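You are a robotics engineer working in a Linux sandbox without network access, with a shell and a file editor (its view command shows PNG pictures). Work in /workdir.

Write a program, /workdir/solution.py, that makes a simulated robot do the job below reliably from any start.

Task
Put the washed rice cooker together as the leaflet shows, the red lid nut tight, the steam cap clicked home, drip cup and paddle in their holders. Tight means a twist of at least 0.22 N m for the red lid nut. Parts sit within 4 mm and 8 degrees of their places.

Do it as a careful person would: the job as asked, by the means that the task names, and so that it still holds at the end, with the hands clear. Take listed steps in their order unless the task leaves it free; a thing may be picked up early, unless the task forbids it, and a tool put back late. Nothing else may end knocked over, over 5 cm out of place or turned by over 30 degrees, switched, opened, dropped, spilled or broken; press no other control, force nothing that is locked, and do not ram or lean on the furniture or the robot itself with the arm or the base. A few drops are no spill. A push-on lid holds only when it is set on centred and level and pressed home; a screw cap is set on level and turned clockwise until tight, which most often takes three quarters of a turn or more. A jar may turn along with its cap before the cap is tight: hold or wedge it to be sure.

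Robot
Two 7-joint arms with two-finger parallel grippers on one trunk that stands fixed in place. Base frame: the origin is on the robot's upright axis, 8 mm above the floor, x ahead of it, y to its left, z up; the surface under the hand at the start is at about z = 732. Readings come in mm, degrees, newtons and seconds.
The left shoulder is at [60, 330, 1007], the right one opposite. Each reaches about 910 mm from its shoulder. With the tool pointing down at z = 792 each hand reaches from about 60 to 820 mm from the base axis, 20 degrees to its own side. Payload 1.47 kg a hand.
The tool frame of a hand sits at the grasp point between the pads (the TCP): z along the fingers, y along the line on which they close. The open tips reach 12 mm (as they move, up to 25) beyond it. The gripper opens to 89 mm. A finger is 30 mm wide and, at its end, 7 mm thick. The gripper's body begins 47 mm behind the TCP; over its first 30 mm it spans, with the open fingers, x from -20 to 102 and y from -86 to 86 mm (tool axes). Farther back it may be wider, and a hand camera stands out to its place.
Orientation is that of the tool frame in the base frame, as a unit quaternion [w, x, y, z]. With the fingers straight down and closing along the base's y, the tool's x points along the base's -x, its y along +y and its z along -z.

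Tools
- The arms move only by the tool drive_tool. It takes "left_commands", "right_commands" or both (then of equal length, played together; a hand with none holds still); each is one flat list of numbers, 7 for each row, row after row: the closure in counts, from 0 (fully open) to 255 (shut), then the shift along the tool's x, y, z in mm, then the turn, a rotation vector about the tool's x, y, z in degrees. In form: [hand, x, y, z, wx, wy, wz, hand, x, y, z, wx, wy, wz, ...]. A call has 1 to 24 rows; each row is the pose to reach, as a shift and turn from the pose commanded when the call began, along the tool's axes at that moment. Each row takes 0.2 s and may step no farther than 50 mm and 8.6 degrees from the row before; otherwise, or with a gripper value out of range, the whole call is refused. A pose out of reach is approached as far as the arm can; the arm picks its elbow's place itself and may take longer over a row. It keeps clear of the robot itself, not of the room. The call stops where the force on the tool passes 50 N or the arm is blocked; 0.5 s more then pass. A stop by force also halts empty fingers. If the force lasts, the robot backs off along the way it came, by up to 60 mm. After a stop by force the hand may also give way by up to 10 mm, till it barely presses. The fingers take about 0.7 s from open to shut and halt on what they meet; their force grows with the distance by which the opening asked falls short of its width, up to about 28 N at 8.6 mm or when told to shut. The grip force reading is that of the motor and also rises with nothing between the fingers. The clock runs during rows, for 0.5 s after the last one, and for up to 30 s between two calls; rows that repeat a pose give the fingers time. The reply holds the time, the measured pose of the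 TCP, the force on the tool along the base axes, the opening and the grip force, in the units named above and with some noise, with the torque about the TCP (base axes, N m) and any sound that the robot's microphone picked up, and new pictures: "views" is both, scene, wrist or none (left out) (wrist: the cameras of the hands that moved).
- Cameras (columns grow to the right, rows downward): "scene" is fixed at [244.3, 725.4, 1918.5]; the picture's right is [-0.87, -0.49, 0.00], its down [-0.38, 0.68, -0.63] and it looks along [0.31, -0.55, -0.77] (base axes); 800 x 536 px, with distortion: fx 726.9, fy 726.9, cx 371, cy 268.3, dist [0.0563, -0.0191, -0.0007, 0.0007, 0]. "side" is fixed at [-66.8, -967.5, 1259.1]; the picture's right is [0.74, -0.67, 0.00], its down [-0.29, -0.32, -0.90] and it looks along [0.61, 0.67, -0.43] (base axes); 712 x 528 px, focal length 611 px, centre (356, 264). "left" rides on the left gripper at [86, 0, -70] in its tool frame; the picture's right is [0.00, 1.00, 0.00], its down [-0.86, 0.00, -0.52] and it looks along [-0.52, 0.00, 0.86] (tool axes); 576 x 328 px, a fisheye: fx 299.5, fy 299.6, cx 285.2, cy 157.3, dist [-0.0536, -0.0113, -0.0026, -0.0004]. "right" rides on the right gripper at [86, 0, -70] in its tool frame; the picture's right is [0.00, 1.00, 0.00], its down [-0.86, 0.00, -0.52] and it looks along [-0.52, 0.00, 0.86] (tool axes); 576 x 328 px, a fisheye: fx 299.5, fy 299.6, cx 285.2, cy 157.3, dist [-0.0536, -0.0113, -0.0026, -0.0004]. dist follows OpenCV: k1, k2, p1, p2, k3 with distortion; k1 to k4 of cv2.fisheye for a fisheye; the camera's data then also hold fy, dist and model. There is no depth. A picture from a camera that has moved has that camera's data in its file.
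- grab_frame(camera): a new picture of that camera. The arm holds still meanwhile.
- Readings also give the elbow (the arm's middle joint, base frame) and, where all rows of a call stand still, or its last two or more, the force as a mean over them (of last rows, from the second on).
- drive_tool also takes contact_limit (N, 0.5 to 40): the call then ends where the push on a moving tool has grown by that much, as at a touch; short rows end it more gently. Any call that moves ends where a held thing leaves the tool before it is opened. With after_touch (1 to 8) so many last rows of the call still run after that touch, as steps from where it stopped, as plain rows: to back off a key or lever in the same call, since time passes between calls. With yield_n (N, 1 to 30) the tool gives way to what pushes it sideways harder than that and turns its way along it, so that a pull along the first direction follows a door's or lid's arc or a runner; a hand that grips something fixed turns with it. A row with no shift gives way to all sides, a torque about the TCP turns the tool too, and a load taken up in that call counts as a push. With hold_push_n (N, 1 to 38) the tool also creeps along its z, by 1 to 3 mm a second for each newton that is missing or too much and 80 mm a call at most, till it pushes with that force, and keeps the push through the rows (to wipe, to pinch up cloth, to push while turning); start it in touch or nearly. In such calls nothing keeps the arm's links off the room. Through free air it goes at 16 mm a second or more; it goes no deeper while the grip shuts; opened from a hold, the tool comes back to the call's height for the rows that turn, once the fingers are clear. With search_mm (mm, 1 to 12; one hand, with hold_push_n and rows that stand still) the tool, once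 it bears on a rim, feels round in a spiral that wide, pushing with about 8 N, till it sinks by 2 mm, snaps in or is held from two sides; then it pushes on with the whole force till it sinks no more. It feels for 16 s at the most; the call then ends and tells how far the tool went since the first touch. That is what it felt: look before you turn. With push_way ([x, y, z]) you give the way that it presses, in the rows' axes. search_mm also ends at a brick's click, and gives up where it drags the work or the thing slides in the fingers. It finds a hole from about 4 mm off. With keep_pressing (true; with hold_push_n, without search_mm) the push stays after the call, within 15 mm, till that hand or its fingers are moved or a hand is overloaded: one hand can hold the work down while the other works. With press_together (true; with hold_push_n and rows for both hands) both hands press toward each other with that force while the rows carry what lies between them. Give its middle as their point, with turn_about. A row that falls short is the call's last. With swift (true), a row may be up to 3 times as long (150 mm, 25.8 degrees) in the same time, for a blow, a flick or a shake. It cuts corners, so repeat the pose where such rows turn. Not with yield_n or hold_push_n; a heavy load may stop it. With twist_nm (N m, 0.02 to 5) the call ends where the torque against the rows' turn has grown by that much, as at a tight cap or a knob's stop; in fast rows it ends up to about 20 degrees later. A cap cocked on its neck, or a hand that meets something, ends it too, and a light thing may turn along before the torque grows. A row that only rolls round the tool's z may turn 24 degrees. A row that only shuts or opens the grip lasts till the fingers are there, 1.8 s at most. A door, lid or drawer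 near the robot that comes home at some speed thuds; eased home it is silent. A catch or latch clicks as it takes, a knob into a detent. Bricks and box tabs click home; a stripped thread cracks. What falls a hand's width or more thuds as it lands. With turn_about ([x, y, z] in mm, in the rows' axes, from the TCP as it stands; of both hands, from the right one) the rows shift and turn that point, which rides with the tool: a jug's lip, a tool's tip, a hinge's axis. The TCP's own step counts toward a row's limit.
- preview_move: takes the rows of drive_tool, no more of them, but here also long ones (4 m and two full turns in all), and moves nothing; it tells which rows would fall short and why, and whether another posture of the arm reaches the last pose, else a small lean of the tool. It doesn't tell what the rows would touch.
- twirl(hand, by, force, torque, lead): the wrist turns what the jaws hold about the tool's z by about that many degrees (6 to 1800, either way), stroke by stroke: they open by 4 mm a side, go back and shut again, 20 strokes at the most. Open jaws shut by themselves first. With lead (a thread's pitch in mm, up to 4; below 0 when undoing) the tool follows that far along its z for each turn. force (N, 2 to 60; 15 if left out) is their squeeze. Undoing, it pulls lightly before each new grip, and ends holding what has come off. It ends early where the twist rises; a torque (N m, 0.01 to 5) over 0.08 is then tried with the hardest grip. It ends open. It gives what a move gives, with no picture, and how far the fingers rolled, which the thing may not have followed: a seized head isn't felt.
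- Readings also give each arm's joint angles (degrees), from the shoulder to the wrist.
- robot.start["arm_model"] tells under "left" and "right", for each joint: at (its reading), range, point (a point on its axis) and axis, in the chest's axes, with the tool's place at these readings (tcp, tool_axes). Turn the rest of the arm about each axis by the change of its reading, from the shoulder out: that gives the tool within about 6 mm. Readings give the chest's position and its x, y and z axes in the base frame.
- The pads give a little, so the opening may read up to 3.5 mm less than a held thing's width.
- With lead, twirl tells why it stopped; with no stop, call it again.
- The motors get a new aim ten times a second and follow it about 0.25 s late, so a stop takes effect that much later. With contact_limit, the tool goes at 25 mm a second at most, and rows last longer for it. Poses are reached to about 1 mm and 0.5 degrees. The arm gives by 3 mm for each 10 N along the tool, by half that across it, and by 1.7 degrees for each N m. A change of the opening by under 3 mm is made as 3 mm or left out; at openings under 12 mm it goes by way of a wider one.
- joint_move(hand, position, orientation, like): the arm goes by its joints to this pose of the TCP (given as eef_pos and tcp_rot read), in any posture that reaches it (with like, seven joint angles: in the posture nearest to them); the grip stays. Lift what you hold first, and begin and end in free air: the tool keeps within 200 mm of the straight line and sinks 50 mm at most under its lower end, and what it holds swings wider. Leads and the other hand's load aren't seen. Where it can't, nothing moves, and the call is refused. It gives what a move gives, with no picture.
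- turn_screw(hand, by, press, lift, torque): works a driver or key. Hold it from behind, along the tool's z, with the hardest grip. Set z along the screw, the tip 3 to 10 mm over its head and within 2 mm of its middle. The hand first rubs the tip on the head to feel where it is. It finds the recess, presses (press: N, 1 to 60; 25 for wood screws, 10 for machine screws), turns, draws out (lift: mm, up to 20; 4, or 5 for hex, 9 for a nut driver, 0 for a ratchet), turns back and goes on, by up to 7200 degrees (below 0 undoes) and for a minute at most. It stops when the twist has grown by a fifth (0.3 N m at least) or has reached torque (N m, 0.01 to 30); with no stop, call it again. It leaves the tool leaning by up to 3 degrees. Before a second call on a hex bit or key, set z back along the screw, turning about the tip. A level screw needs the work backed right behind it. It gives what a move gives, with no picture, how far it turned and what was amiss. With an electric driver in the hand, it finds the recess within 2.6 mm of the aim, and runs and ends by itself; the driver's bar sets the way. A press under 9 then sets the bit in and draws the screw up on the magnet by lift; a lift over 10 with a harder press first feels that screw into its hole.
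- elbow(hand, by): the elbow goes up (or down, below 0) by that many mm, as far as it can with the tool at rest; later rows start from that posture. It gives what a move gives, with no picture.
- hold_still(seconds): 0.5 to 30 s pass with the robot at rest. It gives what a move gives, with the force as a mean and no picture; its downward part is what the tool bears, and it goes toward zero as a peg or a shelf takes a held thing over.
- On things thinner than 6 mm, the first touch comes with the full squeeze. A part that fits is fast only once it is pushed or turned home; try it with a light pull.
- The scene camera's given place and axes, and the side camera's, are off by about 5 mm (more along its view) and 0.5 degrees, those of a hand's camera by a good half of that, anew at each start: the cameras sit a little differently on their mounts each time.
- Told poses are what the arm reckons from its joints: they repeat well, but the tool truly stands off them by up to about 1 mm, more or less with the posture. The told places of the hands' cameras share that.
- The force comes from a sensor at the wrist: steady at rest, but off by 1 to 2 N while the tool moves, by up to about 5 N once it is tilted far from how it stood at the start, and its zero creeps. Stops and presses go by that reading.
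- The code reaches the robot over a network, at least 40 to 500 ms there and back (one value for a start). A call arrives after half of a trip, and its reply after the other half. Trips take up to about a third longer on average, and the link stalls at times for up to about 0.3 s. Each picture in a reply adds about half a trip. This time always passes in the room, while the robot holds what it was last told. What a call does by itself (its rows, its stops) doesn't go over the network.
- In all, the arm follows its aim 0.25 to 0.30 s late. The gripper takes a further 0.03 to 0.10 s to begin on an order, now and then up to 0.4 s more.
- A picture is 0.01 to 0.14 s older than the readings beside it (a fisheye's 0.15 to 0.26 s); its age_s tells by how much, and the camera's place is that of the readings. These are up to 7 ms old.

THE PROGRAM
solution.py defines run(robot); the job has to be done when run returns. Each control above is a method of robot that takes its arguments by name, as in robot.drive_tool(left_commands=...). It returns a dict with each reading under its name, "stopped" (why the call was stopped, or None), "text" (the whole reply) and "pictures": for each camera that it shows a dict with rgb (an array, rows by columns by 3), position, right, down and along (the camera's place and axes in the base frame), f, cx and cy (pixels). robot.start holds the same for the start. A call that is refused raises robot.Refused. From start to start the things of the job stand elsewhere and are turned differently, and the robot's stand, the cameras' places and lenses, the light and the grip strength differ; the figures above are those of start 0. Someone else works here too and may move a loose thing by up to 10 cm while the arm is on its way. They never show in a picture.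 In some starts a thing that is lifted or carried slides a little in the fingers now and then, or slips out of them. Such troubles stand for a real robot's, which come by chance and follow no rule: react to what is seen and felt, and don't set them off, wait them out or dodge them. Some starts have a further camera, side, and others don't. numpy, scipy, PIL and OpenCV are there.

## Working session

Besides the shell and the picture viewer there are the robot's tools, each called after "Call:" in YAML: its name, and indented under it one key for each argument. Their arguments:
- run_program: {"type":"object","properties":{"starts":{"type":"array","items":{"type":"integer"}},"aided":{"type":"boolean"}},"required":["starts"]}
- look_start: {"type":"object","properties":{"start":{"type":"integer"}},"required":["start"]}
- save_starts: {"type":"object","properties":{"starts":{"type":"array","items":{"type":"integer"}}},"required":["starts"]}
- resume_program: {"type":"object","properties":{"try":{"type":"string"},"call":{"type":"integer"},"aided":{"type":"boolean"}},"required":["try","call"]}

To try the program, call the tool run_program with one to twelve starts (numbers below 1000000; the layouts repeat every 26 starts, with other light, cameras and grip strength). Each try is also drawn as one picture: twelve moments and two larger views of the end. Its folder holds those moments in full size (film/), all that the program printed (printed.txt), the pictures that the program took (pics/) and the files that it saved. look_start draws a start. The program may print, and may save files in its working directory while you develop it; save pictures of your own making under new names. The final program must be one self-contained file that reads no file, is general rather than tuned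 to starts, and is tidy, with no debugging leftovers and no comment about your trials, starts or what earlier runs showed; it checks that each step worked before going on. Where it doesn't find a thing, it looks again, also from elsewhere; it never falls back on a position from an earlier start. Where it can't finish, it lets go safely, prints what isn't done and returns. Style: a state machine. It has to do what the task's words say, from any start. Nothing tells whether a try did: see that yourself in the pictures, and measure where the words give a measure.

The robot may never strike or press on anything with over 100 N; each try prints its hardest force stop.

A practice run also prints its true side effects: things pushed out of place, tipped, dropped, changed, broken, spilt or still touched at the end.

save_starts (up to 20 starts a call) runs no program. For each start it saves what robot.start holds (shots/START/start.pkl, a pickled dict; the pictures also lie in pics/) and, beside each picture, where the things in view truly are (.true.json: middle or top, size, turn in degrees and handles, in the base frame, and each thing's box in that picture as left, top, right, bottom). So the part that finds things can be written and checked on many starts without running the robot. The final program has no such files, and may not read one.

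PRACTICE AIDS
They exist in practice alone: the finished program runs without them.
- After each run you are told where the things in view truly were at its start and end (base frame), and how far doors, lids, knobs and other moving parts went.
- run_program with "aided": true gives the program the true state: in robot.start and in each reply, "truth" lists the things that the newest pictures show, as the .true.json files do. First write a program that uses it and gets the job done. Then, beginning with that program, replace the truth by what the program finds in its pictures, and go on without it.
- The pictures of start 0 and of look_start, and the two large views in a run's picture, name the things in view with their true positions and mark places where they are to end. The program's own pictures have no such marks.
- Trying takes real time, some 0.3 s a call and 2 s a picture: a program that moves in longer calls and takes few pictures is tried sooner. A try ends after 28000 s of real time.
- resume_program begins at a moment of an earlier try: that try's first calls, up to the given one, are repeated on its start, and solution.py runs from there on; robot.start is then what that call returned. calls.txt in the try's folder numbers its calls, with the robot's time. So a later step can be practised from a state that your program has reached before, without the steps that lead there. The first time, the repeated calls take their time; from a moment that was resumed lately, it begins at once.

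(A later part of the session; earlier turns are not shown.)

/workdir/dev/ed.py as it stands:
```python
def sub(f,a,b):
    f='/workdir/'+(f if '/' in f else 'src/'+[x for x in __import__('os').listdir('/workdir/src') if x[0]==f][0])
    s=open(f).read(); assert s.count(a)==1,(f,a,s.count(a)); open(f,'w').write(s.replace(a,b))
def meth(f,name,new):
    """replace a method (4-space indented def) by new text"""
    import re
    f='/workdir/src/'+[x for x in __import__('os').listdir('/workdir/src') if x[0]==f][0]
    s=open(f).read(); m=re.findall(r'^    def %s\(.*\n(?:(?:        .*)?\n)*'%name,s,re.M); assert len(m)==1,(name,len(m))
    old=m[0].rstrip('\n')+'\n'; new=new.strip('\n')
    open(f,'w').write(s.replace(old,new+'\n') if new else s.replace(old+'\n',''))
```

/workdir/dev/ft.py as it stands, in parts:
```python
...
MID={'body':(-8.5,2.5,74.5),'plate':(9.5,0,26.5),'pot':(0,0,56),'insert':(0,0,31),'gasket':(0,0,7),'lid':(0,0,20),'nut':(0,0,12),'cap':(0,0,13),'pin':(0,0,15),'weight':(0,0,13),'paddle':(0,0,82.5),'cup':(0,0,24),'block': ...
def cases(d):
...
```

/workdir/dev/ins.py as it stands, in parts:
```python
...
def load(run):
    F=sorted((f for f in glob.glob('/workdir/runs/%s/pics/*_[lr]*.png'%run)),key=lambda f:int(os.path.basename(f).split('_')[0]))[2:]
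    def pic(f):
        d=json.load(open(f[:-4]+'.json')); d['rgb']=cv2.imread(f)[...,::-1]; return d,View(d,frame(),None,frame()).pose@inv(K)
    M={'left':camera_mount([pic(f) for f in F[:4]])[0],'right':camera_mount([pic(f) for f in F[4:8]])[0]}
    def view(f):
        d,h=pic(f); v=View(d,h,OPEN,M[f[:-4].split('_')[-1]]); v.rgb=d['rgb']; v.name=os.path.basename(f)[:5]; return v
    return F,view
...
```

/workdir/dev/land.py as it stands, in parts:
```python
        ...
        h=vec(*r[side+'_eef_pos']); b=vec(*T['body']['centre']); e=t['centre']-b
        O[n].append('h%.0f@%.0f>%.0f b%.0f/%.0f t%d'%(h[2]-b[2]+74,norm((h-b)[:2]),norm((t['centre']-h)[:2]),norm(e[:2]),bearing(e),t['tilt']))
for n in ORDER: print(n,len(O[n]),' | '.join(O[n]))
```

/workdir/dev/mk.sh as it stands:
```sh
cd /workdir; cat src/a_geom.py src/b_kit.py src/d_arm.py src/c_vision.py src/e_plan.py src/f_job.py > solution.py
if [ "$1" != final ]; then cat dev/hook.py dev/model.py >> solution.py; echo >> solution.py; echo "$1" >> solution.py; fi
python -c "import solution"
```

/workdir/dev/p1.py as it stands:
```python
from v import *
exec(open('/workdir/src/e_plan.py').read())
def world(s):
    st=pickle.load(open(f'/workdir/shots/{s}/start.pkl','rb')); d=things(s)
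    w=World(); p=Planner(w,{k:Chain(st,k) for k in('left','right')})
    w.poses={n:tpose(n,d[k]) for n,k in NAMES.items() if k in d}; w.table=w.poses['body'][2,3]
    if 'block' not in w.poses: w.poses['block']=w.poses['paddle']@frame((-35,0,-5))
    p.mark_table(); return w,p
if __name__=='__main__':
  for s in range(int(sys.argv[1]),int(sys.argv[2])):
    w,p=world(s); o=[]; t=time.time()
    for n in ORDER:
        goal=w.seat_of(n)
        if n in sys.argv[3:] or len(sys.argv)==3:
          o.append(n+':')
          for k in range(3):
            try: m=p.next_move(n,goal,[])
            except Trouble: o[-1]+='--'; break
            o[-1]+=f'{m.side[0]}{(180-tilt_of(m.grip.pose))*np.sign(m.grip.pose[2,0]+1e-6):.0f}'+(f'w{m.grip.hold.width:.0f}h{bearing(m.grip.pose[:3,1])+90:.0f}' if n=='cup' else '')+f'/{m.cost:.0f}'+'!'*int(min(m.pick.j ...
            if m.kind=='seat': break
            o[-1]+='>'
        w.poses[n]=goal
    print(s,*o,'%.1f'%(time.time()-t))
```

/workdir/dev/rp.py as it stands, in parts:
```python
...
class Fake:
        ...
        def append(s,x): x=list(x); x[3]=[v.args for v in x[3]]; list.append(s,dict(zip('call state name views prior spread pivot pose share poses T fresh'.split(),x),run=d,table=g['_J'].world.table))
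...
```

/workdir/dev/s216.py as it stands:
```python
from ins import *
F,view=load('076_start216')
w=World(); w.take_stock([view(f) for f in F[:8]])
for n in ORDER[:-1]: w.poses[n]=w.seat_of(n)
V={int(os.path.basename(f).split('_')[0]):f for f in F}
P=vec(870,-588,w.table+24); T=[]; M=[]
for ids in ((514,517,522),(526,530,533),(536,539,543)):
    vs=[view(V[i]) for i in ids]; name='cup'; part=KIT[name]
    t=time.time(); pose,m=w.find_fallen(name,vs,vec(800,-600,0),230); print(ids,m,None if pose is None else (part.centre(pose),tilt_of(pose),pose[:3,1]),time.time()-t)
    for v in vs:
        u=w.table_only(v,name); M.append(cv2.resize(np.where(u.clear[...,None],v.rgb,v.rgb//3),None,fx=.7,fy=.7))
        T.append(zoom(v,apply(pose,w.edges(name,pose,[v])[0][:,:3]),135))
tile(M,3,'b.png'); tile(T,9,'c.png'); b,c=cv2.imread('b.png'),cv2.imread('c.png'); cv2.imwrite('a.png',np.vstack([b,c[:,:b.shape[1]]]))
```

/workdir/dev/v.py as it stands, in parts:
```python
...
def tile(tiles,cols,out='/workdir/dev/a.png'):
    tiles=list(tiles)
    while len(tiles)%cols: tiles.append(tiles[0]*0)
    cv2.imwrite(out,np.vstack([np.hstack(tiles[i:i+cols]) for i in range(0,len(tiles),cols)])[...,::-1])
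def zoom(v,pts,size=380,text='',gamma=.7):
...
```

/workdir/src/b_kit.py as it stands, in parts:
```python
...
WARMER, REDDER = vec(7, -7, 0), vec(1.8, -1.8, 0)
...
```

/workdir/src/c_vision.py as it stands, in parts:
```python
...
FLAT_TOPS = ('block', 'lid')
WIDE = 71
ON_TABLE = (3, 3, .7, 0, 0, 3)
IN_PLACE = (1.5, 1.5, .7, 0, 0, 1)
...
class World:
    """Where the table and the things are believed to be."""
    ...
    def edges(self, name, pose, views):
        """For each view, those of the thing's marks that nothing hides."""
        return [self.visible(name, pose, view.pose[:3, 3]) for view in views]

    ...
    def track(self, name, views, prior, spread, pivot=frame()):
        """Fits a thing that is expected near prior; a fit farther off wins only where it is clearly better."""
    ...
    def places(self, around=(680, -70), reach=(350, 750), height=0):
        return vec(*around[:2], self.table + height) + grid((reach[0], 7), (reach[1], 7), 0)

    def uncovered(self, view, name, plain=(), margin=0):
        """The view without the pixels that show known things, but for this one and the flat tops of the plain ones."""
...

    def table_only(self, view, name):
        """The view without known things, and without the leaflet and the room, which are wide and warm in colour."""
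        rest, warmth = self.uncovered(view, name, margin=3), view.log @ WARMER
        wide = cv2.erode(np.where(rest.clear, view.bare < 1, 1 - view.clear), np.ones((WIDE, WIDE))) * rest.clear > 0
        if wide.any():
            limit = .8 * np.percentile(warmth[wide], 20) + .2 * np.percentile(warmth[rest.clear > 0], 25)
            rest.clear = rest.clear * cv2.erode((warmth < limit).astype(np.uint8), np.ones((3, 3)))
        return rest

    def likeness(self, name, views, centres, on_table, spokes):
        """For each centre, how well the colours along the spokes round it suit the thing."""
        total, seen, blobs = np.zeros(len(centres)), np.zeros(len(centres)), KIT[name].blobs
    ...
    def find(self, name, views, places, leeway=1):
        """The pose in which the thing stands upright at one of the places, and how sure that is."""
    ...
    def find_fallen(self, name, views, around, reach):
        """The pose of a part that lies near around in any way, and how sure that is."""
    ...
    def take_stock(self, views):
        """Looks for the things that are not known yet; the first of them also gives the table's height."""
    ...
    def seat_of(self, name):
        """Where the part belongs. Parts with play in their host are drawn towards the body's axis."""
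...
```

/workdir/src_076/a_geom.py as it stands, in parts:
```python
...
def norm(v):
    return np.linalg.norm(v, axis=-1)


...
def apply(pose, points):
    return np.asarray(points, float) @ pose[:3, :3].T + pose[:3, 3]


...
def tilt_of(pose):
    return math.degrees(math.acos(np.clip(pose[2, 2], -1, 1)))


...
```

View /workdir/dev/a.png

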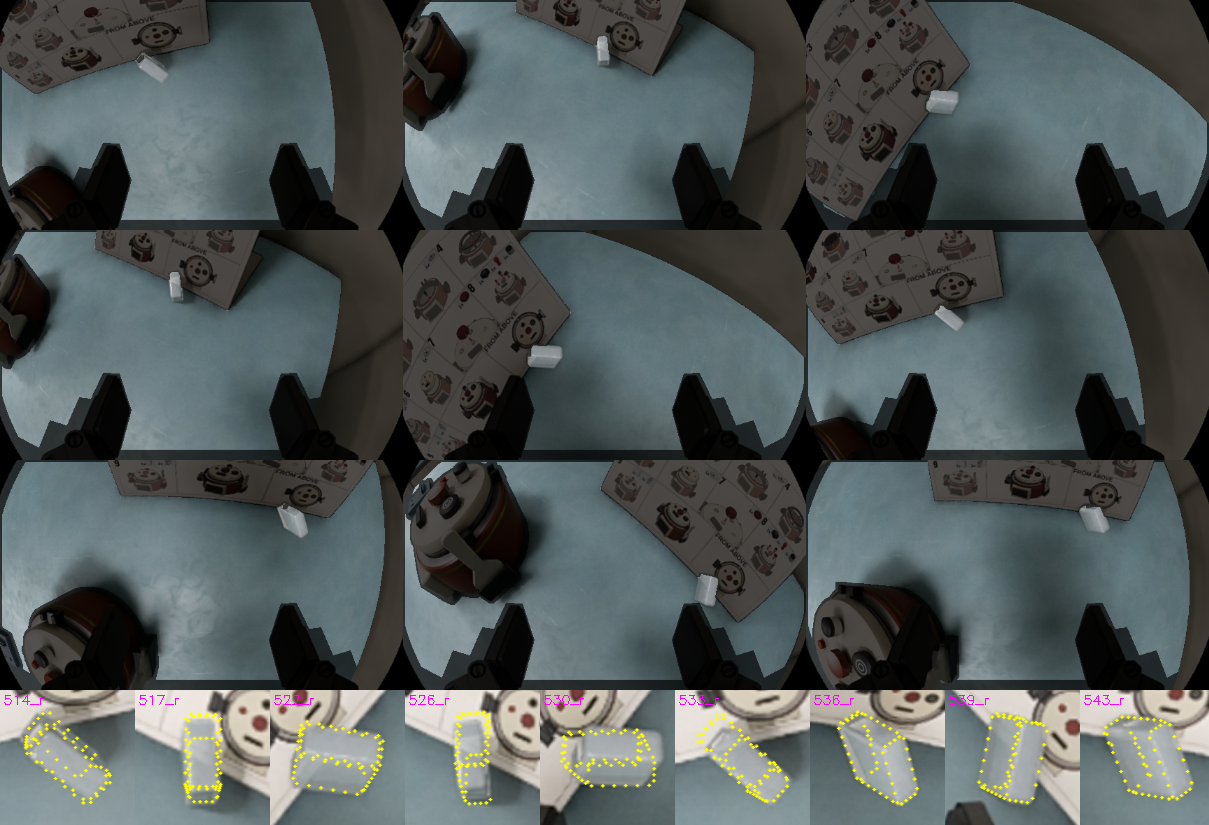

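```bash
cd /workdir/dev; python - <<'E'
from ed import *
meth('c','table_only','''
    def table_only(self, view, name):
        """The view without known things, and without the leaflet and the room, which are wide and warm in colour."""
        rest, warmth = self.uncovered(view, name, margin=3), view.log @ WARMER
        wide = cv2.erode(np.where(rest.clear, view.bare < 1, 1 - view.clear), np.ones((71, 71))) * rest.clear
        if wide.any():
            limit = .8 * np.percentile(warmth[wide > 0], 20) + .2 * np.percentile(warmth[rest.clear > 0], 25)
            backdrop = cv2.dilate(wide, np.ones((141, 141))) * (warmth > limit)
            rest.clear = rest.clear * cv2.erode(1 - backdrop, np.ones((3, 3)))
        return rest
''')
sub('c','WIDE = 71\n','')
E
python s216.py; grep -c "== search \['cup'\]" ../runs/*/printed.txt | grep -v ":0" | tr '\n' ' '; echo; cat cupf.py | head -30; cat crops.py | head -20
```

```text
(514, 517, 522) 0.4160043997733638 (array([ 872.72, -585.8 ,  773.59]), 25.083010961641236, array([-0.37,  0.93, -0.  ])) 4.691222429275513
(526, 530, 533) 0.5386237064655051 (array([ 875.98, -584.07,  768.24]), 1.7075472925031877e-06, array([-0.39,  0.92, -0.  ])) 3.2487168312072754
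(536, 539, 543) 0.5540660552323835 (array([ 871.48, -586.06,  769.57]), 152.284906982299, array([ 0.45, -0.89,  0.01])) 5.008468151092529
../runs/026_start11/printed.txt:1 ../runs/030_start39/printed.txt:2 ../runs/030_start40/printed.txt:1 ../runs/030_start41/printed.txt:1 ../runs/039_start61/printed.txt:1 ../runs/039_start66/printed.txt:1 ../runs/039_start67/printed.txt:1 ../runs/041_start75/printed.txt:1 ../runs/045_start89/printed.txt:3 ../runs/045_start92/printed.txt:1 ../runs/045_start93/printed.txt:2 ../runs/046_start93/printed.txt:1 ../runs/047_start93/printed.txt:6 ../runs/048_start93/printed.txt:2 ../runs/049_start93/printed.txt:3 ../runs/050_start120/printed.txt:1 
from v import *
d,c,V=[x for x in pickle.load(open('cache/cups.pkl','rb')) if x[0]=='045_start89'][0]
t=V[-1].T['cup']; w=World(); w.table=t['foot_top_z'][0]+1; part=KIT['cup']; name='cup'; T=vec(*t['centre'])
step=7.35; centres = vec(*T[:2], w.table + 108) + grid((35, step), (35, step), (102, step)); centres = centres[w.leeway(centres, name) < part.radius]
true=frame((*T[:2],w.table),(0,0,t['yaw']))@CUP_SIDE
for centre,s in w.candidates(name,V,centres,False):
    patches=[Patch(v,part,centre) for v in V]; print(centre-T,s,'true',resemblance(patches,true),agreement(V,w.edges(name,true,V),true[None]))
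    rough=[climb(patches, shifted(pose, centre - part.centre(pose)), (3, 3, 3, 0, 0, 0)) for pose in part.attitudes()]
    for pose,r in sorted(rough,key=lambda f:-f[1])[:6]: print('   ',part.centre(pose)-T,'%.2f'%r,'%.0f %.1f'%(tilt_of(pose),pose[2,1]))
p,sh=fit(V,w.edges(name,true,V),true,(3,3,3,0,0,12),pivot=part.level(true)); print(sh,part.centre(p)-T,agreement(V,w.edges(name,p,V),p[None]))
"""python crops.py run name from to: zoomed crops round the true place of a part"""
from v import *
from log import calls
def views_of(d,a=0,b=10**6):
    C=[x for x in calls(d) if not isinstance(x[2],str)]; out=[]; P={'left':[],'right':[]}; M={}
    for i,(k,kw,r) in enumerate(C):
        if k=='grab_frame' and kw['camera'] in P:
            s=kw['camera']; h=C[i-1][2]
            if len(P[s])<4:
                P[s].append((r['pictures'][s],hand_of(h,s)))
                if len(P[s])==4: M[s]=camera_mount(P[s])[0]
            elif a<=i<=b:
                v=View(r['pictures'][s],hand_of(h,s),h[s+'_width'],M[s]); v.rgb=r['pictures'][s]['rgb']; v.name=str(i); v.T={SHORT[t['name']]:t for t in r.get('truth',[]) if t['name'] in SHORT}; out.append(v)
    return out
if __name__=='__main__':
    tiles=[]
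    for a in sys.argv[1:]:
        d,n,f,t=a.split(':'); V=[v for v in views_of(d.replace('_','_start'),int(f),int(t)) if n in v.T]
        V.sort(key=lambda v:norm(v.pose[:3,3]-v.T[n]['centre']))
        for v in V[:6]:
```

```bash
cd /workdir/dev; cat > ft3.py <<'E'
from ft import *
new=World.table_only; old=lambda self,view,name: self.uncovered(view,name,(),3)
for d in sys.argv[1:]:
  try:
    k=0
    for n,g,w,around,t in cases(d.replace('_','_start')):
        if n!='cup': continue
        k+=1
        if k>6: break
        o=[]
        for f in (old,new):
            World.table_only=f; p,m=w.find_fallen(n,g,around,230)
            o.append('m%.2f e%s'%(m,'-' if p is None else '%.0f t%d'%(norm(apply(p,MID[n])-t['centre']),tilt_of(p))))
        print(d,g[0].name,'off %d'%norm((around-t['centre'])[:2]),'t%d'%t['tilt'],'|',o[0],'|',o[1],flush=True)
  except Exception as e: print(d,'err',repr(e)[:80])
E
(timeout 550 python ft3.py 026_11 030_39 030_40 030_41 039_61 039_66 039_67 041_75 > o1.txt &  timeout 550 python ft3.py 045_89 045_92 045_93 047_93 049_93 050_120 > o2.txt; wait); cat o1.txt o2.txt
```

```text
026_11 497 off 24 t0 | m0.60 e1 t0 | m0.60 e1 t0
026_11 506 off 3 t0 | m0.70 e0 t0 | m0.70 e0 t0
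030_39 771 off 230 t89 | m0.00 e- | m0.00 e-
030_39 780 off 95 t89 | m0.66 e1 t89 | m0.66 e1 t89
030_39 789 off 324 t89 | m0.07 e572 t108 | m0.00 e401 t179
030_39 798 off 130 t89 | m0.63 e0 t90 | m0.63 e0 t90
030_39 807 off 92 t89 | m0.60 e1 t90 | m0.60 e1 t90
030_39 816 off 3 t89 | m0.70 e1 t89 | m0.70 e1 t89
045_89 468 off 219 t89 | m0.45 e249 t179 | m0.73 e4 t89
045_89 478 off 248 t89 | m0.43 e247 t89 | m0.78 e3 t89
045_89 487 off 307 t89 | m0.47 e248 t90 | m0.14 e48 t106
045_89 496 off 137 t89 | m0.53 e109 t90 | m0.77 e4 t90
045_89 505 off 105 t89 | m0.73 e7 t90 | m0.95 e6 t90
045_89 514 off 511 t89 | m0.28 e818 t179 | m0.23 e674 t179
045_92 467 off 6 t0 | m0.61 e1 t0 | m0.61 e1 t0
045_92 476 off 2 t0 | m0.72 e2 t0 | m0.72 e2 t0
```

```bash
cd /workdir; cat dev/hook.py; sed -n 470,500p runs/076_start216/calls.txt | cut -c1-120
```

```text
# ================= dev hook
import pickle as _pk, time as _time, sys as _sys, traceback as _tb
np.set_printoptions(precision=1, suppress=True, linewidth=220)
_NAMES={'body':'rice cooker body','pot':'inner pot','insert':'steaming insert','gasket':'grey sealing gasket','plate':'steel pressure plate','lid':'cream lid shell','nut':'red lid nut','cap':'black steam cap','pin':'red float pin','weight':'pressure weight','paddle':'rice paddle','cup':'drip cup','block':'draining block'}
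_SHORT={v:k for k,v in _NAMES.items()}
_MID={'body':(-8.5,2.5,74.5),'plate':(9.5,0,26.5),'pot':(0,0,56),'insert':(0,0,31),'gasket':(0,0,7),'lid':(0,0,20),'nut':(0,0,12),'cap':(0,0,13),'pin':(0,0,15),'weight':(0,0,13),'paddle':(0,0,82.5),'cup':(0,0,24),'block':(0,0,21)}
class _Rec:
    def __init__(s, robot, save=True):
        s.r=robot; s.Refused=robot.Refused; s.start=robot.start; s.n=0; s.T={}; s.t=0; s.fresh=set()
        s.f=open('log.pkl','wb') if save else None; s.dump(('start',{},dict(robot.start))); s.truth(robot.start)
    def dump(s,x):
        if s.f: _pk.dump(x,s.f); s.f.flush()
    def truth(s,r):
        if 'truth' in r and r.get('pictures'):
            s.fresh={_SHORT.get(t['name']) for t in r['truth']}; s.T.update({_SHORT[t['name']]:t for t in r['truth'] if t['name'] in _SHORT})
    def __getattr__(s,k):
        def f(**kw):
            try: r=getattr(s.r,k)(**kw)
            except s.Refused as e: s.dump((k,kw,str(e))); print('    REFUSED',k,str(e)[:150]); raise
            s.n+=1; s.dump((k,kw,dict(r))); s.truth(r); s.t=r.get('time',s.t)
            side=kw.get('hand') or ('left' if 'left_commands' in kw else 'right')
            if k in('drive_tool','joint_move'):
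                o={a:b for a,b in kw.items() if a in('contact_limit','twist_nm','yield_n','hold_push_n')}
                c=kw.get(side+'_commands')
                print('      .%d'%s.n,side[0],np.array(c[-7:]) if c else 'J %s'%np.round(r[side+'_joint angles']).astype(int),o or '',np.array(r[side+'_eef_pos']),'F',np.array(r[side+'_contact_force']),'T%.2f'%r[side+'_wrist_torque'][2],'w',r[side+'_width'],(r['stopped'] or '')[:70],*[l for l in r['text'].splitlines() if 'heard' in l])
            return r
        return f
def _err(n,pose):
    t=_R.T.get(n)
    if t is None or pose is None: return '-' if pose is None else '@%s'%pose[:3,3]
    per=360/len(KIT[n].turns); e=apply(pose,_MID[n])-t['centre']
    return 'err %s yaw %.1f tilt %.1f/%d%s'%(e,((bearing(pose[:3,0])-t['yaw']-90+per/2)%per-per/2)*(per>20),tilt_of(pose),t['tilt'],'' if n in _R.fresh else ' stale')
def _patch():
    tr,fi=World.track,World.find
    def track(s,n,views,prior,spread,pivot=frame()):
        p,sh=tr(s,n,views,prior,spread,pivot); d=inv(prior@pivot)@p@pivot
        print('   track',_sys._getframe(1).f_code.co_name,n,'%.2f'%sh,'d',d[:3,3],turn_of(d),_err(n,p),'| prior',_err(n,prior)); _LOG.append((_R.n,_sys._getframe(1).f_code.co_name,n,views,prior,spread,pivot,p,sh,dict(s.poses),dict(_R.T),set(_R.fresh))) if _KEEP else 0
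        return p,sh
    def find(s,n,*a,**k):
        p,m=fi(s,n,*a,**k); (m>0) and print('   find',n,'%.2f'%m,_err(n,p)); return p,m
    fp,hu=World.find_propped,World.hunt
    def find_propped(s,n,*a,**k):
        p,m=fp(s,n,*a,**k); print('   find',n,'%.2f'%m,_err(n,p),'propped'); return p,m
    def hunt(s,n,*a,**k):
        p,m=hu(s,n,*a,**k); (_sys._getframe(1).f_code.co_name in('see_held','follow','sight')) and print('   hunt',n,'%.2f'%m,_err(n,p)); return p,m
    World.find_propped,World.hunt=find_propped,hunt
    World.track,World.find=track,find
    import inspect
    for k in _STATES:
        def wrap_(k,f):
            def g(s,*a):
                print('==',k,s.todo[:1],'call',_R.n,'t %.0f'%_R.t,'cpu %.0f'%_time.process_time())
                n0=s.todo[0] if s.todo else None; r=f(s,*a)
                if k=='inspect':
                    q=inv(s.world.poses['body'])@s.world.poses[n0]; T=_R.T; B=frame(T['body']['centre'],(0,0,T['body']['yaw']+90))@frame(-vec(*_MID['body'])) if T else None
                    print('   INSP',n0,'est',apply(q,_MID[n0])[:2],'tilt %.1f'%tilt_of(q),'true',T and apply(inv(B),T[n0]['centre'])[:2],T and T[n0]['tilt'])
                if k=='plan' and s.todo and s.move: m=s.move; print('   move',m.side,m.kind,'w',m.grip.hold.width,'lean %.0f'%((180-tilt_of(m.grip.pose))*np.sign(m.grip.pose[2,0]+1e-6)),'cost %.1f'%m.cost,m.pick.joints.round(),m.put.joints.round())
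                return r
            return g
        if hasattr(Job,k): setattr(Job,k,wrap_(k,getattr(Job,k)))
_STATES='survey take_nut advance look_again plan approach search grasp carry set_down align lower tighten run_down centre click press release check inspect recover put_back give_up finish recentre press_cap leave_nut put_aside turn_cup probe_cup poise'.split()
def _inject():
    rng=np.random.default_rng(int(_R.start['left_eef_pos'][0]*10)+_SEED); carry=Job.carry; left=dict(_DROP)
    def c(s):
        mode=left.pop(s.name,None); arm=s.arm
        if mode=='tumble':
            p=(arm.pose@s.held)[:3,3]; sp=min(s.planner.free_spots(s.name),key=lambda q:norm(q[:3,3]-arm.chain.shoulder-(560,0,-270)))[:3,3]
            for k in range(60):
                h=shifted(tool(bearing(sp-arm.chain.shoulder)+rng.uniform(-80,80),rng.uniform(40,75))@spin(rng.choice([-1,1])*rng.uniform(90,170)),sp+(0,0,55+k))
                j,st=arm.chain.solve([h])
                if np.isfinite(st[0]) and s.planner.arm_gap(arm.side,h[None],j,70,(s.name,))[0]>12: break
            s.travel(arm,h); arm.fingers(70); arm.fingers(0); s.check_hold()
        if mode=='slip':
            ferry,swing=arm.ferry,arm.swing
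            def f(a,b,**o):
                if norm((a[0]-b[0])[:2,3])<100: return ferry(a,b,**o)
                del arm.ferry; t=rng.uniform(.1,1); print('   INJECT at %.2f'%t)
                P,J=arm.chain.between(a,b,np.array([t])); ferry(a,(P[0],J[0])); arm.fingers(arm.width+12); arm.fingers(0); s.check_hold()
            arm.ferry=f
        return carry(s)
    Job.carry=c; fin=Job.finish
    def f(s):
        if _DROP and _SKIP and len(s.todo)>1: print('Not done: SKIP',s.todo.pop(0)); s.failures=0; s.failed_moves=[]; return s.plan
        return fin(s)
    Job.finish=f
_KNOWN=None; _DOUBT=False; _SKIP=False; _DROP={}; _SEED=0; _PRE=False
_LOG=[]; _KEEP=False; _ONLY=None
def run(robot, save=True):
    global _R,_J
    if 'arm_model' not in robot.start: robot.start.update(ARM_MODEL)
    _R=_Rec(robot,save); _inject(); _patch(); _J=Job(_R)
    if _ONLY: _J.todo=list(_ONLY)
    _J.doubt_cup=_DOUBT
    if _PRE:
        for a in _J.arms.values(): a.closure=1; a.fingers(OPEN)
        def stock(views):
            w=_J.world; w.table=_R.T['body']['foot_top_z'][0]; _R.grab_frame(camera='scene')
            for n,t in _R.T.items(): w.poses[n]=frame((*t['centre'][:2],t['foot_top_z'][0]),(0,0,t['yaw']+90))@frame(-vec(*_MID[n])*(1,1,0))
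            if 'block' not in w.poses: w.poses['block']=w.poses['paddle']@inv(KIT['paddle'].on_block)
            _J.done=ORDER[:ORDER.index(_ONLY[0])]
            for n in _J.done: w.poses.setdefault(n,w.seat_of(n))
        def stock2(views):
            w=_J.world; w.table=_KNOWN.pop('table')
            for n,(x,y,yaw) in _KNOWN.items(): w.poses[n]=frame((x,y,w.table),(0,0,yaw+90))@frame(-vec(*_MID[n])*(1,1,0))
            _J.done=ORDER[:ORDER.index(_ONLY[0])]
            for n in _J.done: w.poses.setdefault(n,w.seat_of(n))
            w.set_block(w.poses['block'],[n for n in ON_BLOCK if n not in w.poses])
        _J.world.take_stock=stock2 if _KNOWN else stock
        def area(): _J.planner.area=np.float32([(450,-650),(880,-650),(880,400),(450,400)])
        _J.planner.mark_table=area
    try: _J.run()
    except Exception: print(_tb.format_exc())
    o=[]
    if _R.T:
        _R.grab_frame(camera='scene'); T=_R.T
        def seat(n): return frame() if n=='body' else seat(KIT[n].host)@KIT[n].seat
        B=frame(T['body']['centre'],(0,0,T['body']['yaw']+90))@frame(-vec(*_MID['body'])); B[2,3]=T['body']['foot_top_z'][0]
        for n in [n for n in ORDER if n in T]:
            e=norm(apply(inv(B),T[n]['centre'])-apply(seat(n),_MID[n]))
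            if e>2.9 or T[n]['tilt']>3: o.append('%s %.1f/%d'%(n,e,T[n]['tilt']))
    print('END',_J.todo[:1],'t%.0f'%_R.t,*o)
    if save: print(' '*2600)
470 773.8 s hold_still
471 773.9 s grab_frame
472 782.1 s joint_move
473 785.0 s joint_move
474 786.1 s hold_still
475 786.2 s grab_frame
476 789.2 s joint_move
477 792.1 s joint_move
478 793.1 s hold_still
479 793.2 s grab_frame
480 796.2 s joint_move
481 797.3 s hold_still
482 797.4 s grab_frame
483 804.9 s joint_move
484 805.9 s hold_still
485 806.0 s grab_frame
486 809.9 s joint_move
487 811.0 s hold_still
488 811.1 s grab_frame
489 814.2 s joint_move
490 815.3 s hold_still
491 815.4 s grab_frame
492 822.8 s joint_move
493 823.9 s hold_still
494 824.0 s grab_frame
495 827.3 s joint_move
496 828.4 s hold_still
497 828.5 s grab_frame
498 831.8 s joint_move
499 835.0 s joint_move
500 836.2 s hold_still
```

```bash
cd /workdir; grep -n drive_tool runs/076_start216/calls.txt | tail -5; bash dev/mk.sh "_PRE=True; _ONLY=ORDER[10:]
_la=Job.look_again
def _l(s):
    _la(s); s.on_block=set(); return s.search
Job.look_again=_l"
```

```text
458:458 755.0 s drive_tool
459:459 756.2 s drive_tool
460:460 757.9 s drive_tool
462:462 761.1 s drive_tool
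518:518 873.0 s drive_tool
```

Call:
resume_program:
  try: "076_start216"
  call: 471
  aided: true

```text
start 216: the program ran to its end; ended at 1076 s after 162 calls; force stops 0; side effects: none; picture: runs/077_start216/film.png
truly, at the start (base frame, mm): rice cooker body middle [674.0, -181.0, 813.0], turned -99.0 degrees; inner pot middle [882.0, 106.0, 795.0], turned -86.0 degrees; steaming insert middle [633.0, 65.0, 770.0], turned -108.0 degrees; grey sealing gasket middle [579.0, -421.0, 746.0], turned -104.0 degrees; steel pressure plate middle [787.0, -467.0, 765.0], turned -95.0 degrees; cream lid shell middle [601.0, -660.0, 759.0], turned -81.0 degrees; pressure weight middle [749.0, 206.0, 752.0], turned -98.0 degrees; red float pin middle [567.0, 340.0, 759.0], turned -99.0 degrees; drip cup middle [772.0, -629.0, 763.0], turned -70.0 degrees; rice paddle middle [636.0, 303.0, 826.0], turned -99.0 degrees; red lid nut middle [628.0, 194.0, 751.0], turned -70.0 degrees; black steam cap middle [565.0, 294.0, 762.0], turned -99.0 degrees; draining block middle [603.0, 309.0, 760.0], turned -99.0 degrees
truly, at the end (base frame, mm): rice cooker body middle [674.0, -181.0, 813.0], turned -99.0 degrees; inner pot middle [682.0, -185.0, 830.0], turned -98.0 degrees; steaming insert middle [682.0, -185.0, 809.0], turned -116.0 degrees; grey sealing gasket middle [682.0, -184.0, 869.0], turned -128.0 degrees; steel pressure plate middle [692.0, -185.0, 896.0], turned -100.0 degrees; cream lid shell middle [682.0, -183.0, 899.0], turned -99.0 degrees; pressure weight middle [734.0, -192.0, 920.0], turned 164.0 degrees; red float pin middle [703.0, -133.0, 898.0], turned -68.0 degrees; drip cup middle [701.0, -58.0, 813.0], turned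 82.0 degrees; rice paddle middle [662.0, -314.0, 851.0], turned -5.0 degrees; red lid nut middle [682.0, -183.0, 915.0], turned -118.0 degrees; black steam cap middle [686.0, -236.0, 904.0], turned -85.0 degrees; draining block middle [602.0, 309.0, 760.0], turned -99.0 degrees
```

```bash
cd /workdir; grep -v "^      \." runs/077_start216/printed.txt | grep -v "follow\|track sight" | cut -c1-170 | head -80; bash dev/mk.sh final; awk 'length>120' solution.py; grep -c "dev hook" solution.py; for s in 211 217 218; do head -4 runs/076_start$s/printed.txt; done
```

```text
== survey ['cup'] call 2 t 776 cpu 1
== look_again ['cup'] call 27 t 801 cpu 4
== search ['cup'] call 27 t 801 cpu 4
== plan ['cup'] call 50 t 843 cpu 13
   move right relay w 22 lean 55 cost 7.1 [-27.  74.   3.  45.  65.  41. -95.] [ 57.  51.  -1.  80. -47.  84. 137.]
== approach ['cup'] call 50 t 843 cpu 15
   track approach cup 0.47 d [ 1.8  1.4 -0.1] [0.  0.  3.8] err [-3.7 -2.2 -8.9] yaw -1.2 tilt 0.0/152 | prior err [-5.5 -3.6 -8.8] yaw -5.0 tilt 0.0/152
== grasp ['cup'] call 54 t 854 cpu 16
== carry ['cup'] call 62 t 867 cpu 16
Trouble: the right arm was stopped on its way: stopped in row 11 (right hand): the held thing left the tool; the commanded pose is now the measured one
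== recover ['cup'] call 67 t 895 cpu 16
== search ['cup'] call 69 t 898 cpu 16
== plan ['cup'] call 97 t 951 cpu 32
   move right relay w 49 lean -35 cost 7.0 [  40.   34.   -2.  117. -104.   41.  145.] [ 47.  56.  -0.  66. -23.  85. -36.]
== approach ['cup'] call 98 t 967 cpu 37
   track approach cup 0.81 d [-0.2 -0.6 -0. ] [0.  0.  1.3] err [-1.   0.4  0.8] yaw 0.4 tilt 90.0/89 | prior err [-0.7  1.   0.8] yaw -0.9 tilt 90.0/89
== grasp ['cup'] call 102 t 973 cpu 37
== carry ['cup'] call 108 t 984 cpu 37
== set_down ['cup'] call 111 t 999 cpu 38
== plan ['cup'] call 116 t 1008 cpu 38
   move right seat w 50 lean 15 cost 1.7 [ 33.  27.   0. 112.  22.  34. -75.] [ 19.  47.   1.  69.  15.  57. -69.]
== approach ['cup'] call 116 t 1008 cpu 39
   track approach cup 0.96 d [-0.1  0.1  0.3] [0.  0.  0.1] err [-0.   0.5  0.3] yaw 0.1 tilt 0.0/0 | prior err [0.1 0.4 0. ] yaw 0.0 tilt 0.0/0
== probe_cup ['cup'] call 121 t 1015 cpu 40
== plan ['cup'] call 127 t 1026 cpu 40
   move right seat w 50 lean 15 cost 1.7 [ 33.  27.   0. 112.  22.  34. -75.] [ 19.  47.   1.  69.  15.  57. -69.]
== approach ['cup'] call 127 t 1026 cpu 41
   track approach cup 0.93 d [0.1 0.3 0.1] [0.  0.  0.1] err [0.1 0.8 0.4] yaw 0.2 tilt 0.0/0 | prior err [-0.   0.5  0.3] yaw 0.1 tilt 0.0/0
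== grasp ['cup'] call 131 t 1034 cpu 41
== carry ['cup'] call 140 t 1047 cpu 42
== align ['cup'] call 142 t 1053 cpu 42
   track see_held cup 0.87 d [-0.7  0.1 -0.4] [0.1 0.1 0.2] err [0.5 0.4 1.2] yaw -0.0 tilt 0.4/0 | prior err [0.6 1.1 1. ] yaw 0.1 tilt 0.2/0
== lower ['cup'] call 144 t 1054 cpu 42
== release ['cup'] call 151 t 1063 cpu 42
== check ['cup'] call 153 t 1066 cpu 42
== advance ['cup'] call 155 t 1067 cpu 42
The drip cup is in place.
== inspect ['lid'] call 155 t 1067 cpu 42
   INSP lid est [0.6 1.3] tilt 0.0 true [-0.3  1.8] 0
== plan [] call 160 t 1073 cpu 42
== finish [] call 160 t 1073 cpu 42
END [] t1076
                                                                                                                                                                          
0
The inner pot is in place.
Trouble: the fingers did not close on the steaming insert
Trouble: the right arm was stopped on its way: stopped in row 10 (right hand): the held thing left the tool; the commanded pose is now the measured one
The steaming insert is in place.
The inner pot is in place.
Trouble: the fingers did not close on the steaming insert
The steaming insert is in place.
The sealing gasket is in place.
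The inner pot is in place.
Trouble: the fingers did not close on the steaming insert
The steaming insert is in place.
The sealing gasket is in place.
```

```bash
cd /workdir; cat runs/0{6[0-9],7[0-6]}_start*/printed.txt | grep -a "^Trouble" | sed 's/row [0-9]*//; s/left\|right//g' | cut -c1-110 | sort | uniq -c | sort -rn | head -20; grep -al "did not close on the steaming" runs/*/printed.txt | tr '\n' ' '; echo; ls -d runs/0{6[0-9],7[0-6]}_start* | wc -l; for s in 211 217 218; do ls runs/076_start$s/pics | grep png | sed -n 12,24p | tr '\n' ' '; echo; done; sed -n 50,75p runs/076_start218/calls.txt | tr '\n' ';'
```

```text
     41 Trouble: the  arm was stopped on its way: stopped in  ( hand): the held thing  the tool; the commanded pose is
      7 Trouble: no grip found for the inner pot
      7 Trouble: no grip found for the float pin
      7 Trouble: no grip found for the drip cup
      5 Trouble: the fingers did not close on the steaming insert
      4 Trouble: the red lid nut is not in its seat
      3 Trouble: the fingers did not close on the lid shell
      3 Trouble: the drip cup slipped out of the fingers
      3 Trouble: no grip found for the steam cap
      2 Trouble: the steaming insert slipped out of the fingers
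      2 Trouble: the steam cap is not where it was
      2 Trouble: the rice paddle slipped out of the fingers
      2 Trouble: the lid shell does not go into its seat
      2 Trouble: the inner pot slipped out of the fingers
      1 Trouble: the steaming insert is not where it was
      1 Trouble: the steam cap slipped out of the fingers
      1 Trouble: the sealing gasket slipped out of the fingers
      1 Trouble: the red lid nut does not sit in the fingers as it should
      1 Trouble: the red lid nut does not go into its seat
      1 Trouble: the pressure weight slipped out of the fingers
runs/020_start2/printed.txt runs/022_start8/printed.txt runs/041_start73/printed.txt runs/042_start74/printed.txt runs/045_start90/printed.txt runs/063_start170/printed.txt runs/064_start173/printed.txt runs/076_start211/printed.txt runs/076_start217/printed.txt runs/076_start218/printed.txt 
70
030_right.png 037_right.png 057_right.png 073_right.png 080_right.png 100_left.png 104_left.png 109_left.png 116_right.png 133_left.png 138_left.png 142_left.png 149_right.png 
028_right.png 034_left.png 052_left.png 067_left.png 074_left.png 090_left.png 094_left.png 099_left.png 102_left.png 116_left.png 126_left.png 132_right.png 146_right.png 
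028_right.png 033_left.png 052_left.png 066_left.png 074_right.png 088_left.png 092_left.png 097_left.png 103_right.png 125_right.png 135_right.png 142_right.png 154_right.png 
50 92.1 s drive_tool;51 93.7 s drive_tool;52 94.8 s hold_still;53 94.9 s grab_frame;54 97.6 s joint_move;55 98.5 s joint_move;56 100.9 s joint_move;57 101.8 s joint_move;58 102.9 s hold_still;59 103.0 s grab_frame;60 104.6 s drive_tool;61 105.7 s drive_tool;62 108.0 s drive_tool;63 109.2 s drive_tool;64 110.4 s drive_tool;65 112.0 s drive_tool;66 113.2 s joint_move;67 116.3 s joint_move;68 118.7 s joint_move;69 120.9 s drive_tool;70 122.0 s hold_still;71 122.1 s grab_frame;72 125.4 s joint_move;73 126.5 s hold_still;74 126.6 s grab_frame;75 129.8 s joint_move;
```

```bash
cd /workdir; sed -n '/^class Arm/,$p' src/d_arm.py
```

```text
class Arm:
    """One arm: its latest readings, the pose that it was last told, and its moves."""

    def __init__(self, robot, side):
        self.robot, self.side = robot, side
        self.chain = Chain(robot.start, side)
        self.closure, self.heard = 0, ''
        self.read(robot.start)
        self.aim = self.pose

    def read(self, reply):
        w, x, y, z = reply[self.side + '_tcp_rot']
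        self.pose = frame(reply[self.side + '_eef_pos'], Rotation.from_quat([x, y, z, w]).as_rotvec(degrees=True))
        self.joints = vec(*reply[self.side + '_joint angles'])
        self.force = vec(*reply[self.side + '_contact_force'])
        self.torque = vec(*reply[self.side + '_wrist_torque'])
        self.width = reply[self.side + '_width']
        self.stopped = reply['stopped'] or ('out of reach' if 'out of reach' in reply['text'] else None)
        self.heard += ' '.join(line for line in reply['text'].splitlines() if 'heard' in line)

    def drive(self, poses, **options):
        rows = [[self.closure, *step[:3, 3], *turn_of(step)] for step in inv(self.aim) @ np.array(poses)]
        self.read(self.robot.drive_tool(**{self.side + '_commands': np.ravel(rows).tolist()}, **options))
        self.aim = self.pose if self.stopped else poses[-1]

    def glide(self, goal, stride=20, twist=6, point=vec(0, 0, 0), **options):
        """Goes to goal with point (tool frame) on a straight line; tells whether it got there without a stop."""
        start = self.aim
        shift, turn = apply(goal, point) - apply(start, point), turn_of(inv(start) @ goal)
        count = max(1, math.ceil(max(norm((goal - start)[:3, 3]) / stride, norm(turn) / twist)))
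        poses = [shifted(start @ frame(point, turn * t), shift * t) @ frame(-point)
                 for t in np.arange(1, count + 1) / count]
        for first in range(0, count, 24):
            self.drive(poses[first:first + 24], **options)
            if self.stopped:
                return False
        return True

    def nudge(self, shift, stride=20, **options):
        return self.glide(shifted(self.aim, shift), stride, **options)

    def settle(self, goal, point):
        """Works off the joints' friction until the readings put point (tool frame) where goal has it."""
        for gain in (.8, .6, .5, .5, .5):
            miss, turn = apply(goal, point) - apply(self.pose, point), turn_of(inv(self.pose) @ goal)
            if norm(miss[:2]) < .45 and abs(miss[2]) < 1 and norm(turn) < .6:
                return
            if norm(miss) > 8:
                raise Trouble('the %s arm does not get to its place' % self.side)
            aim = self.aim @ frame(point, turn * gain * (norm(turn) > .3)) @ frame(-vec(*point))
            self.glide(shifted(aim, miss * gain))

    def reach(self, goal, point):
        self.glide(goal)
        self.settle(goal, point)

    def sink(self, goal, limit, stride=4, up=UP):
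        """Goes straight against up to goal's level; tells whether something that bears limit stopped it."""
        for _ in range(4):
            before = self.pose
            if self.nudge((goal - self.pose)[:3, 3] @ up * up, stride, contact_limit=limit):
                return False
            if (before - self.pose)[:3, 3] @ up < 1:
                break
        return True

    def screw(self, angle, twist, pitch=0, **options):
        """Rolls the hand by angle, following a thread; tells whether it got there without a stop."""
        steps = np.linspace(0, angle, 1 + max(1, math.ceil(abs(angle) / twist)))[1:]
        self.drive([self.aim @ frame((0, 0, pitch * step / 360), (0, 0, step)) for step in steps], **options)
        return not self.stopped

    def swing(self, pose, joints, splits=3):
        """Goes to pose by the joints; in halves where the robot refuses that way, or it bows too far to be kept to."""
        way, postures = self.chain.between((self.aim, self.joints), (pose, joints), np.linspace(0, 1, 9))
        places = way[:, :3, 3]
        dip, bow = places[[0, -1], 2].min() - places[:, 2].min(), norm(places - np.linspace(*places[[0, -1]], 9)).max()
        x, y, z, w = Rotation.from_matrix(pose[:3, :3]).as_quat().tolist()
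        if not splits or (dip < 30 and bow < 150):
            try:
                self.read(self.robot.joint_move(hand=self.side, position=pose[:3, 3].tolist(),
                                                orientation=[w, x, y, z], like=joints.tolist()))
                self.aim = self.pose if self.stopped else pose
                return self.check_way()
            except self.robot.Refused:
                if not splits:
                    raise
        self.swing(way[4], postures[4], splits - 1)
        self.swing(pose, joints, splits - 1)

    def ferry(self, start, end, **options):
        """Goes from one (pose, joints) to another, starting and ending softly so that a load is not shaken loose."""
        probe, _ = self.chain.between(start, end, np.linspace(0, 1, 11))
        steps = inv(probe[:-1]) @ probe[1:]
        count = 3 + 10 * max(norm(steps[:, :3, 3]).max() / 20, norm(turn_of(steps)).max() / 4.5)
        legs = math.ceil(count / 24)
        eased = np.sin(np.linspace(0, math.pi / 2, 1 + math.ceil(count / legs))[1:]) ** 2
        for leg in range(legs):
            self.drive(self.chain.between(start, end, (leg + eased) / legs)[0], **options)
            self.check_way()

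    def check_way(self):
        if self.stopped:
            raise Trouble('the %s arm was stopped on its way: %s' % (self.side, self.stopped))

    def fingers(self, opening):
        closure = round(float(np.clip(255 * (1 - opening / OPEN), 0, 255)))
        if closure != self.closure:
            self.closure = closure
            self.drive([self.aim])

    def picture(self):
        self.read(self.robot.hold_still(seconds=.5))
        return self.robot.grab_frame(camera=self.side)['pictures'][self.side]
```

```bash
cd /workdir/dev; cat > mi.py <<'E'
from ins import *
T=[]
for run,a,b in (('076_start211',80,(100,104,109)),('076_start217',74,(90,94,99)),('076_start218',74,(88,92,97))):
    F,view=load(run); w=World(); w.take_stock([view(f) for f in F[:8]]); w.poses['pot']=w.seat_of('pot')
    V={int(os.path.basename(f).split('_')[0]):f for f in F}
    v=view(V[a]); p0=w.poses['insert']; p1,s=w.track('insert',[v],p0,ON_TABLE)
    vs=[view(V[i]) for i in b]; p2,m=w.find('insert',vs,w.places(p0[:3,3],(200,200)))
    print(run,'survey',p0[:3,3],'approach',p1[:3,3],round(s,2),'after miss',p2[:3,3],round(m,2))
    T+=[zoom(x,apply(p0,w.edges('insert',p0,[x])[0][:,:3]),200) for x in (v,vs[0])]
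tile(T,6)
E
python mi.py
```

```text
076_start211 survey [613.42  26.64 744.68] approach [614.42  25.87 744.96] 0.94 after miss [675.8   18.57 743.09] 0.92
076_start217 survey [614.07 244.34 748.7 ] approach [613.89 243.52 748.22] 0.99 after miss [676.53 286.63 748.6 ] 0.96
076_start218 survey [560.54 131.98 748.28] approach [558.34 131.49 748.61] 0.93 after miss [474.45 143.85 747.33] 0.86
```

View /workdir/dev/a.png

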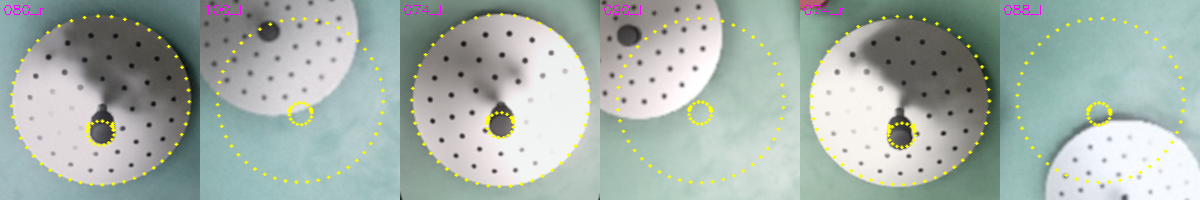

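```bash
cd /workdir; bash dev/mk.sh final; awk 'length>120' solution.py; grep -c "dev hook" solution.py; cp -r src src_078; diff -r src src_076; tail -3 solution.py
```

```text
0
diff -r src/c_vision.py src_076/c_vision.py
306,315d305
<     def table_only(self, view, name):
<         """The view without known things, and without the leaflet and the room, which are wide and warm in colour."""
<         rest, warmth = self.uncovered(view, name, margin=3), view.log @ WARMER
<         wide = cv2.erode(np.where(rest.clear, view.bare < 1, 1 - view.clear), np.ones((71, 71))) * rest.clear
<         if wide.any():
<             limit = .8 * np.percentile(warmth[wide > 0], 20) + .2 * np.percentile(warmth[rest.clear > 0], 25)
<             backdrop = cv2.dilate(wide, np.ones((141, 141))) * (warmth > limit)
<             rest.clear = rest.clear * cv2.erode(1 - backdrop, np.ones((3, 3)))
<         return rest
< 
406,407c396
<         views = [self.table_only(view, name) if name == 'cup' else self.uncovered(view, name, FLAT_TOPS, 3)
<                  for view in views]  # the pale cup only stands out against the table
---
>         views = [self.uncovered(view, name, FLAT_TOPS * (name != 'cup'), 3) for view in views]  # all three are pale

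def run(robot):
    Job(robot).run()
```

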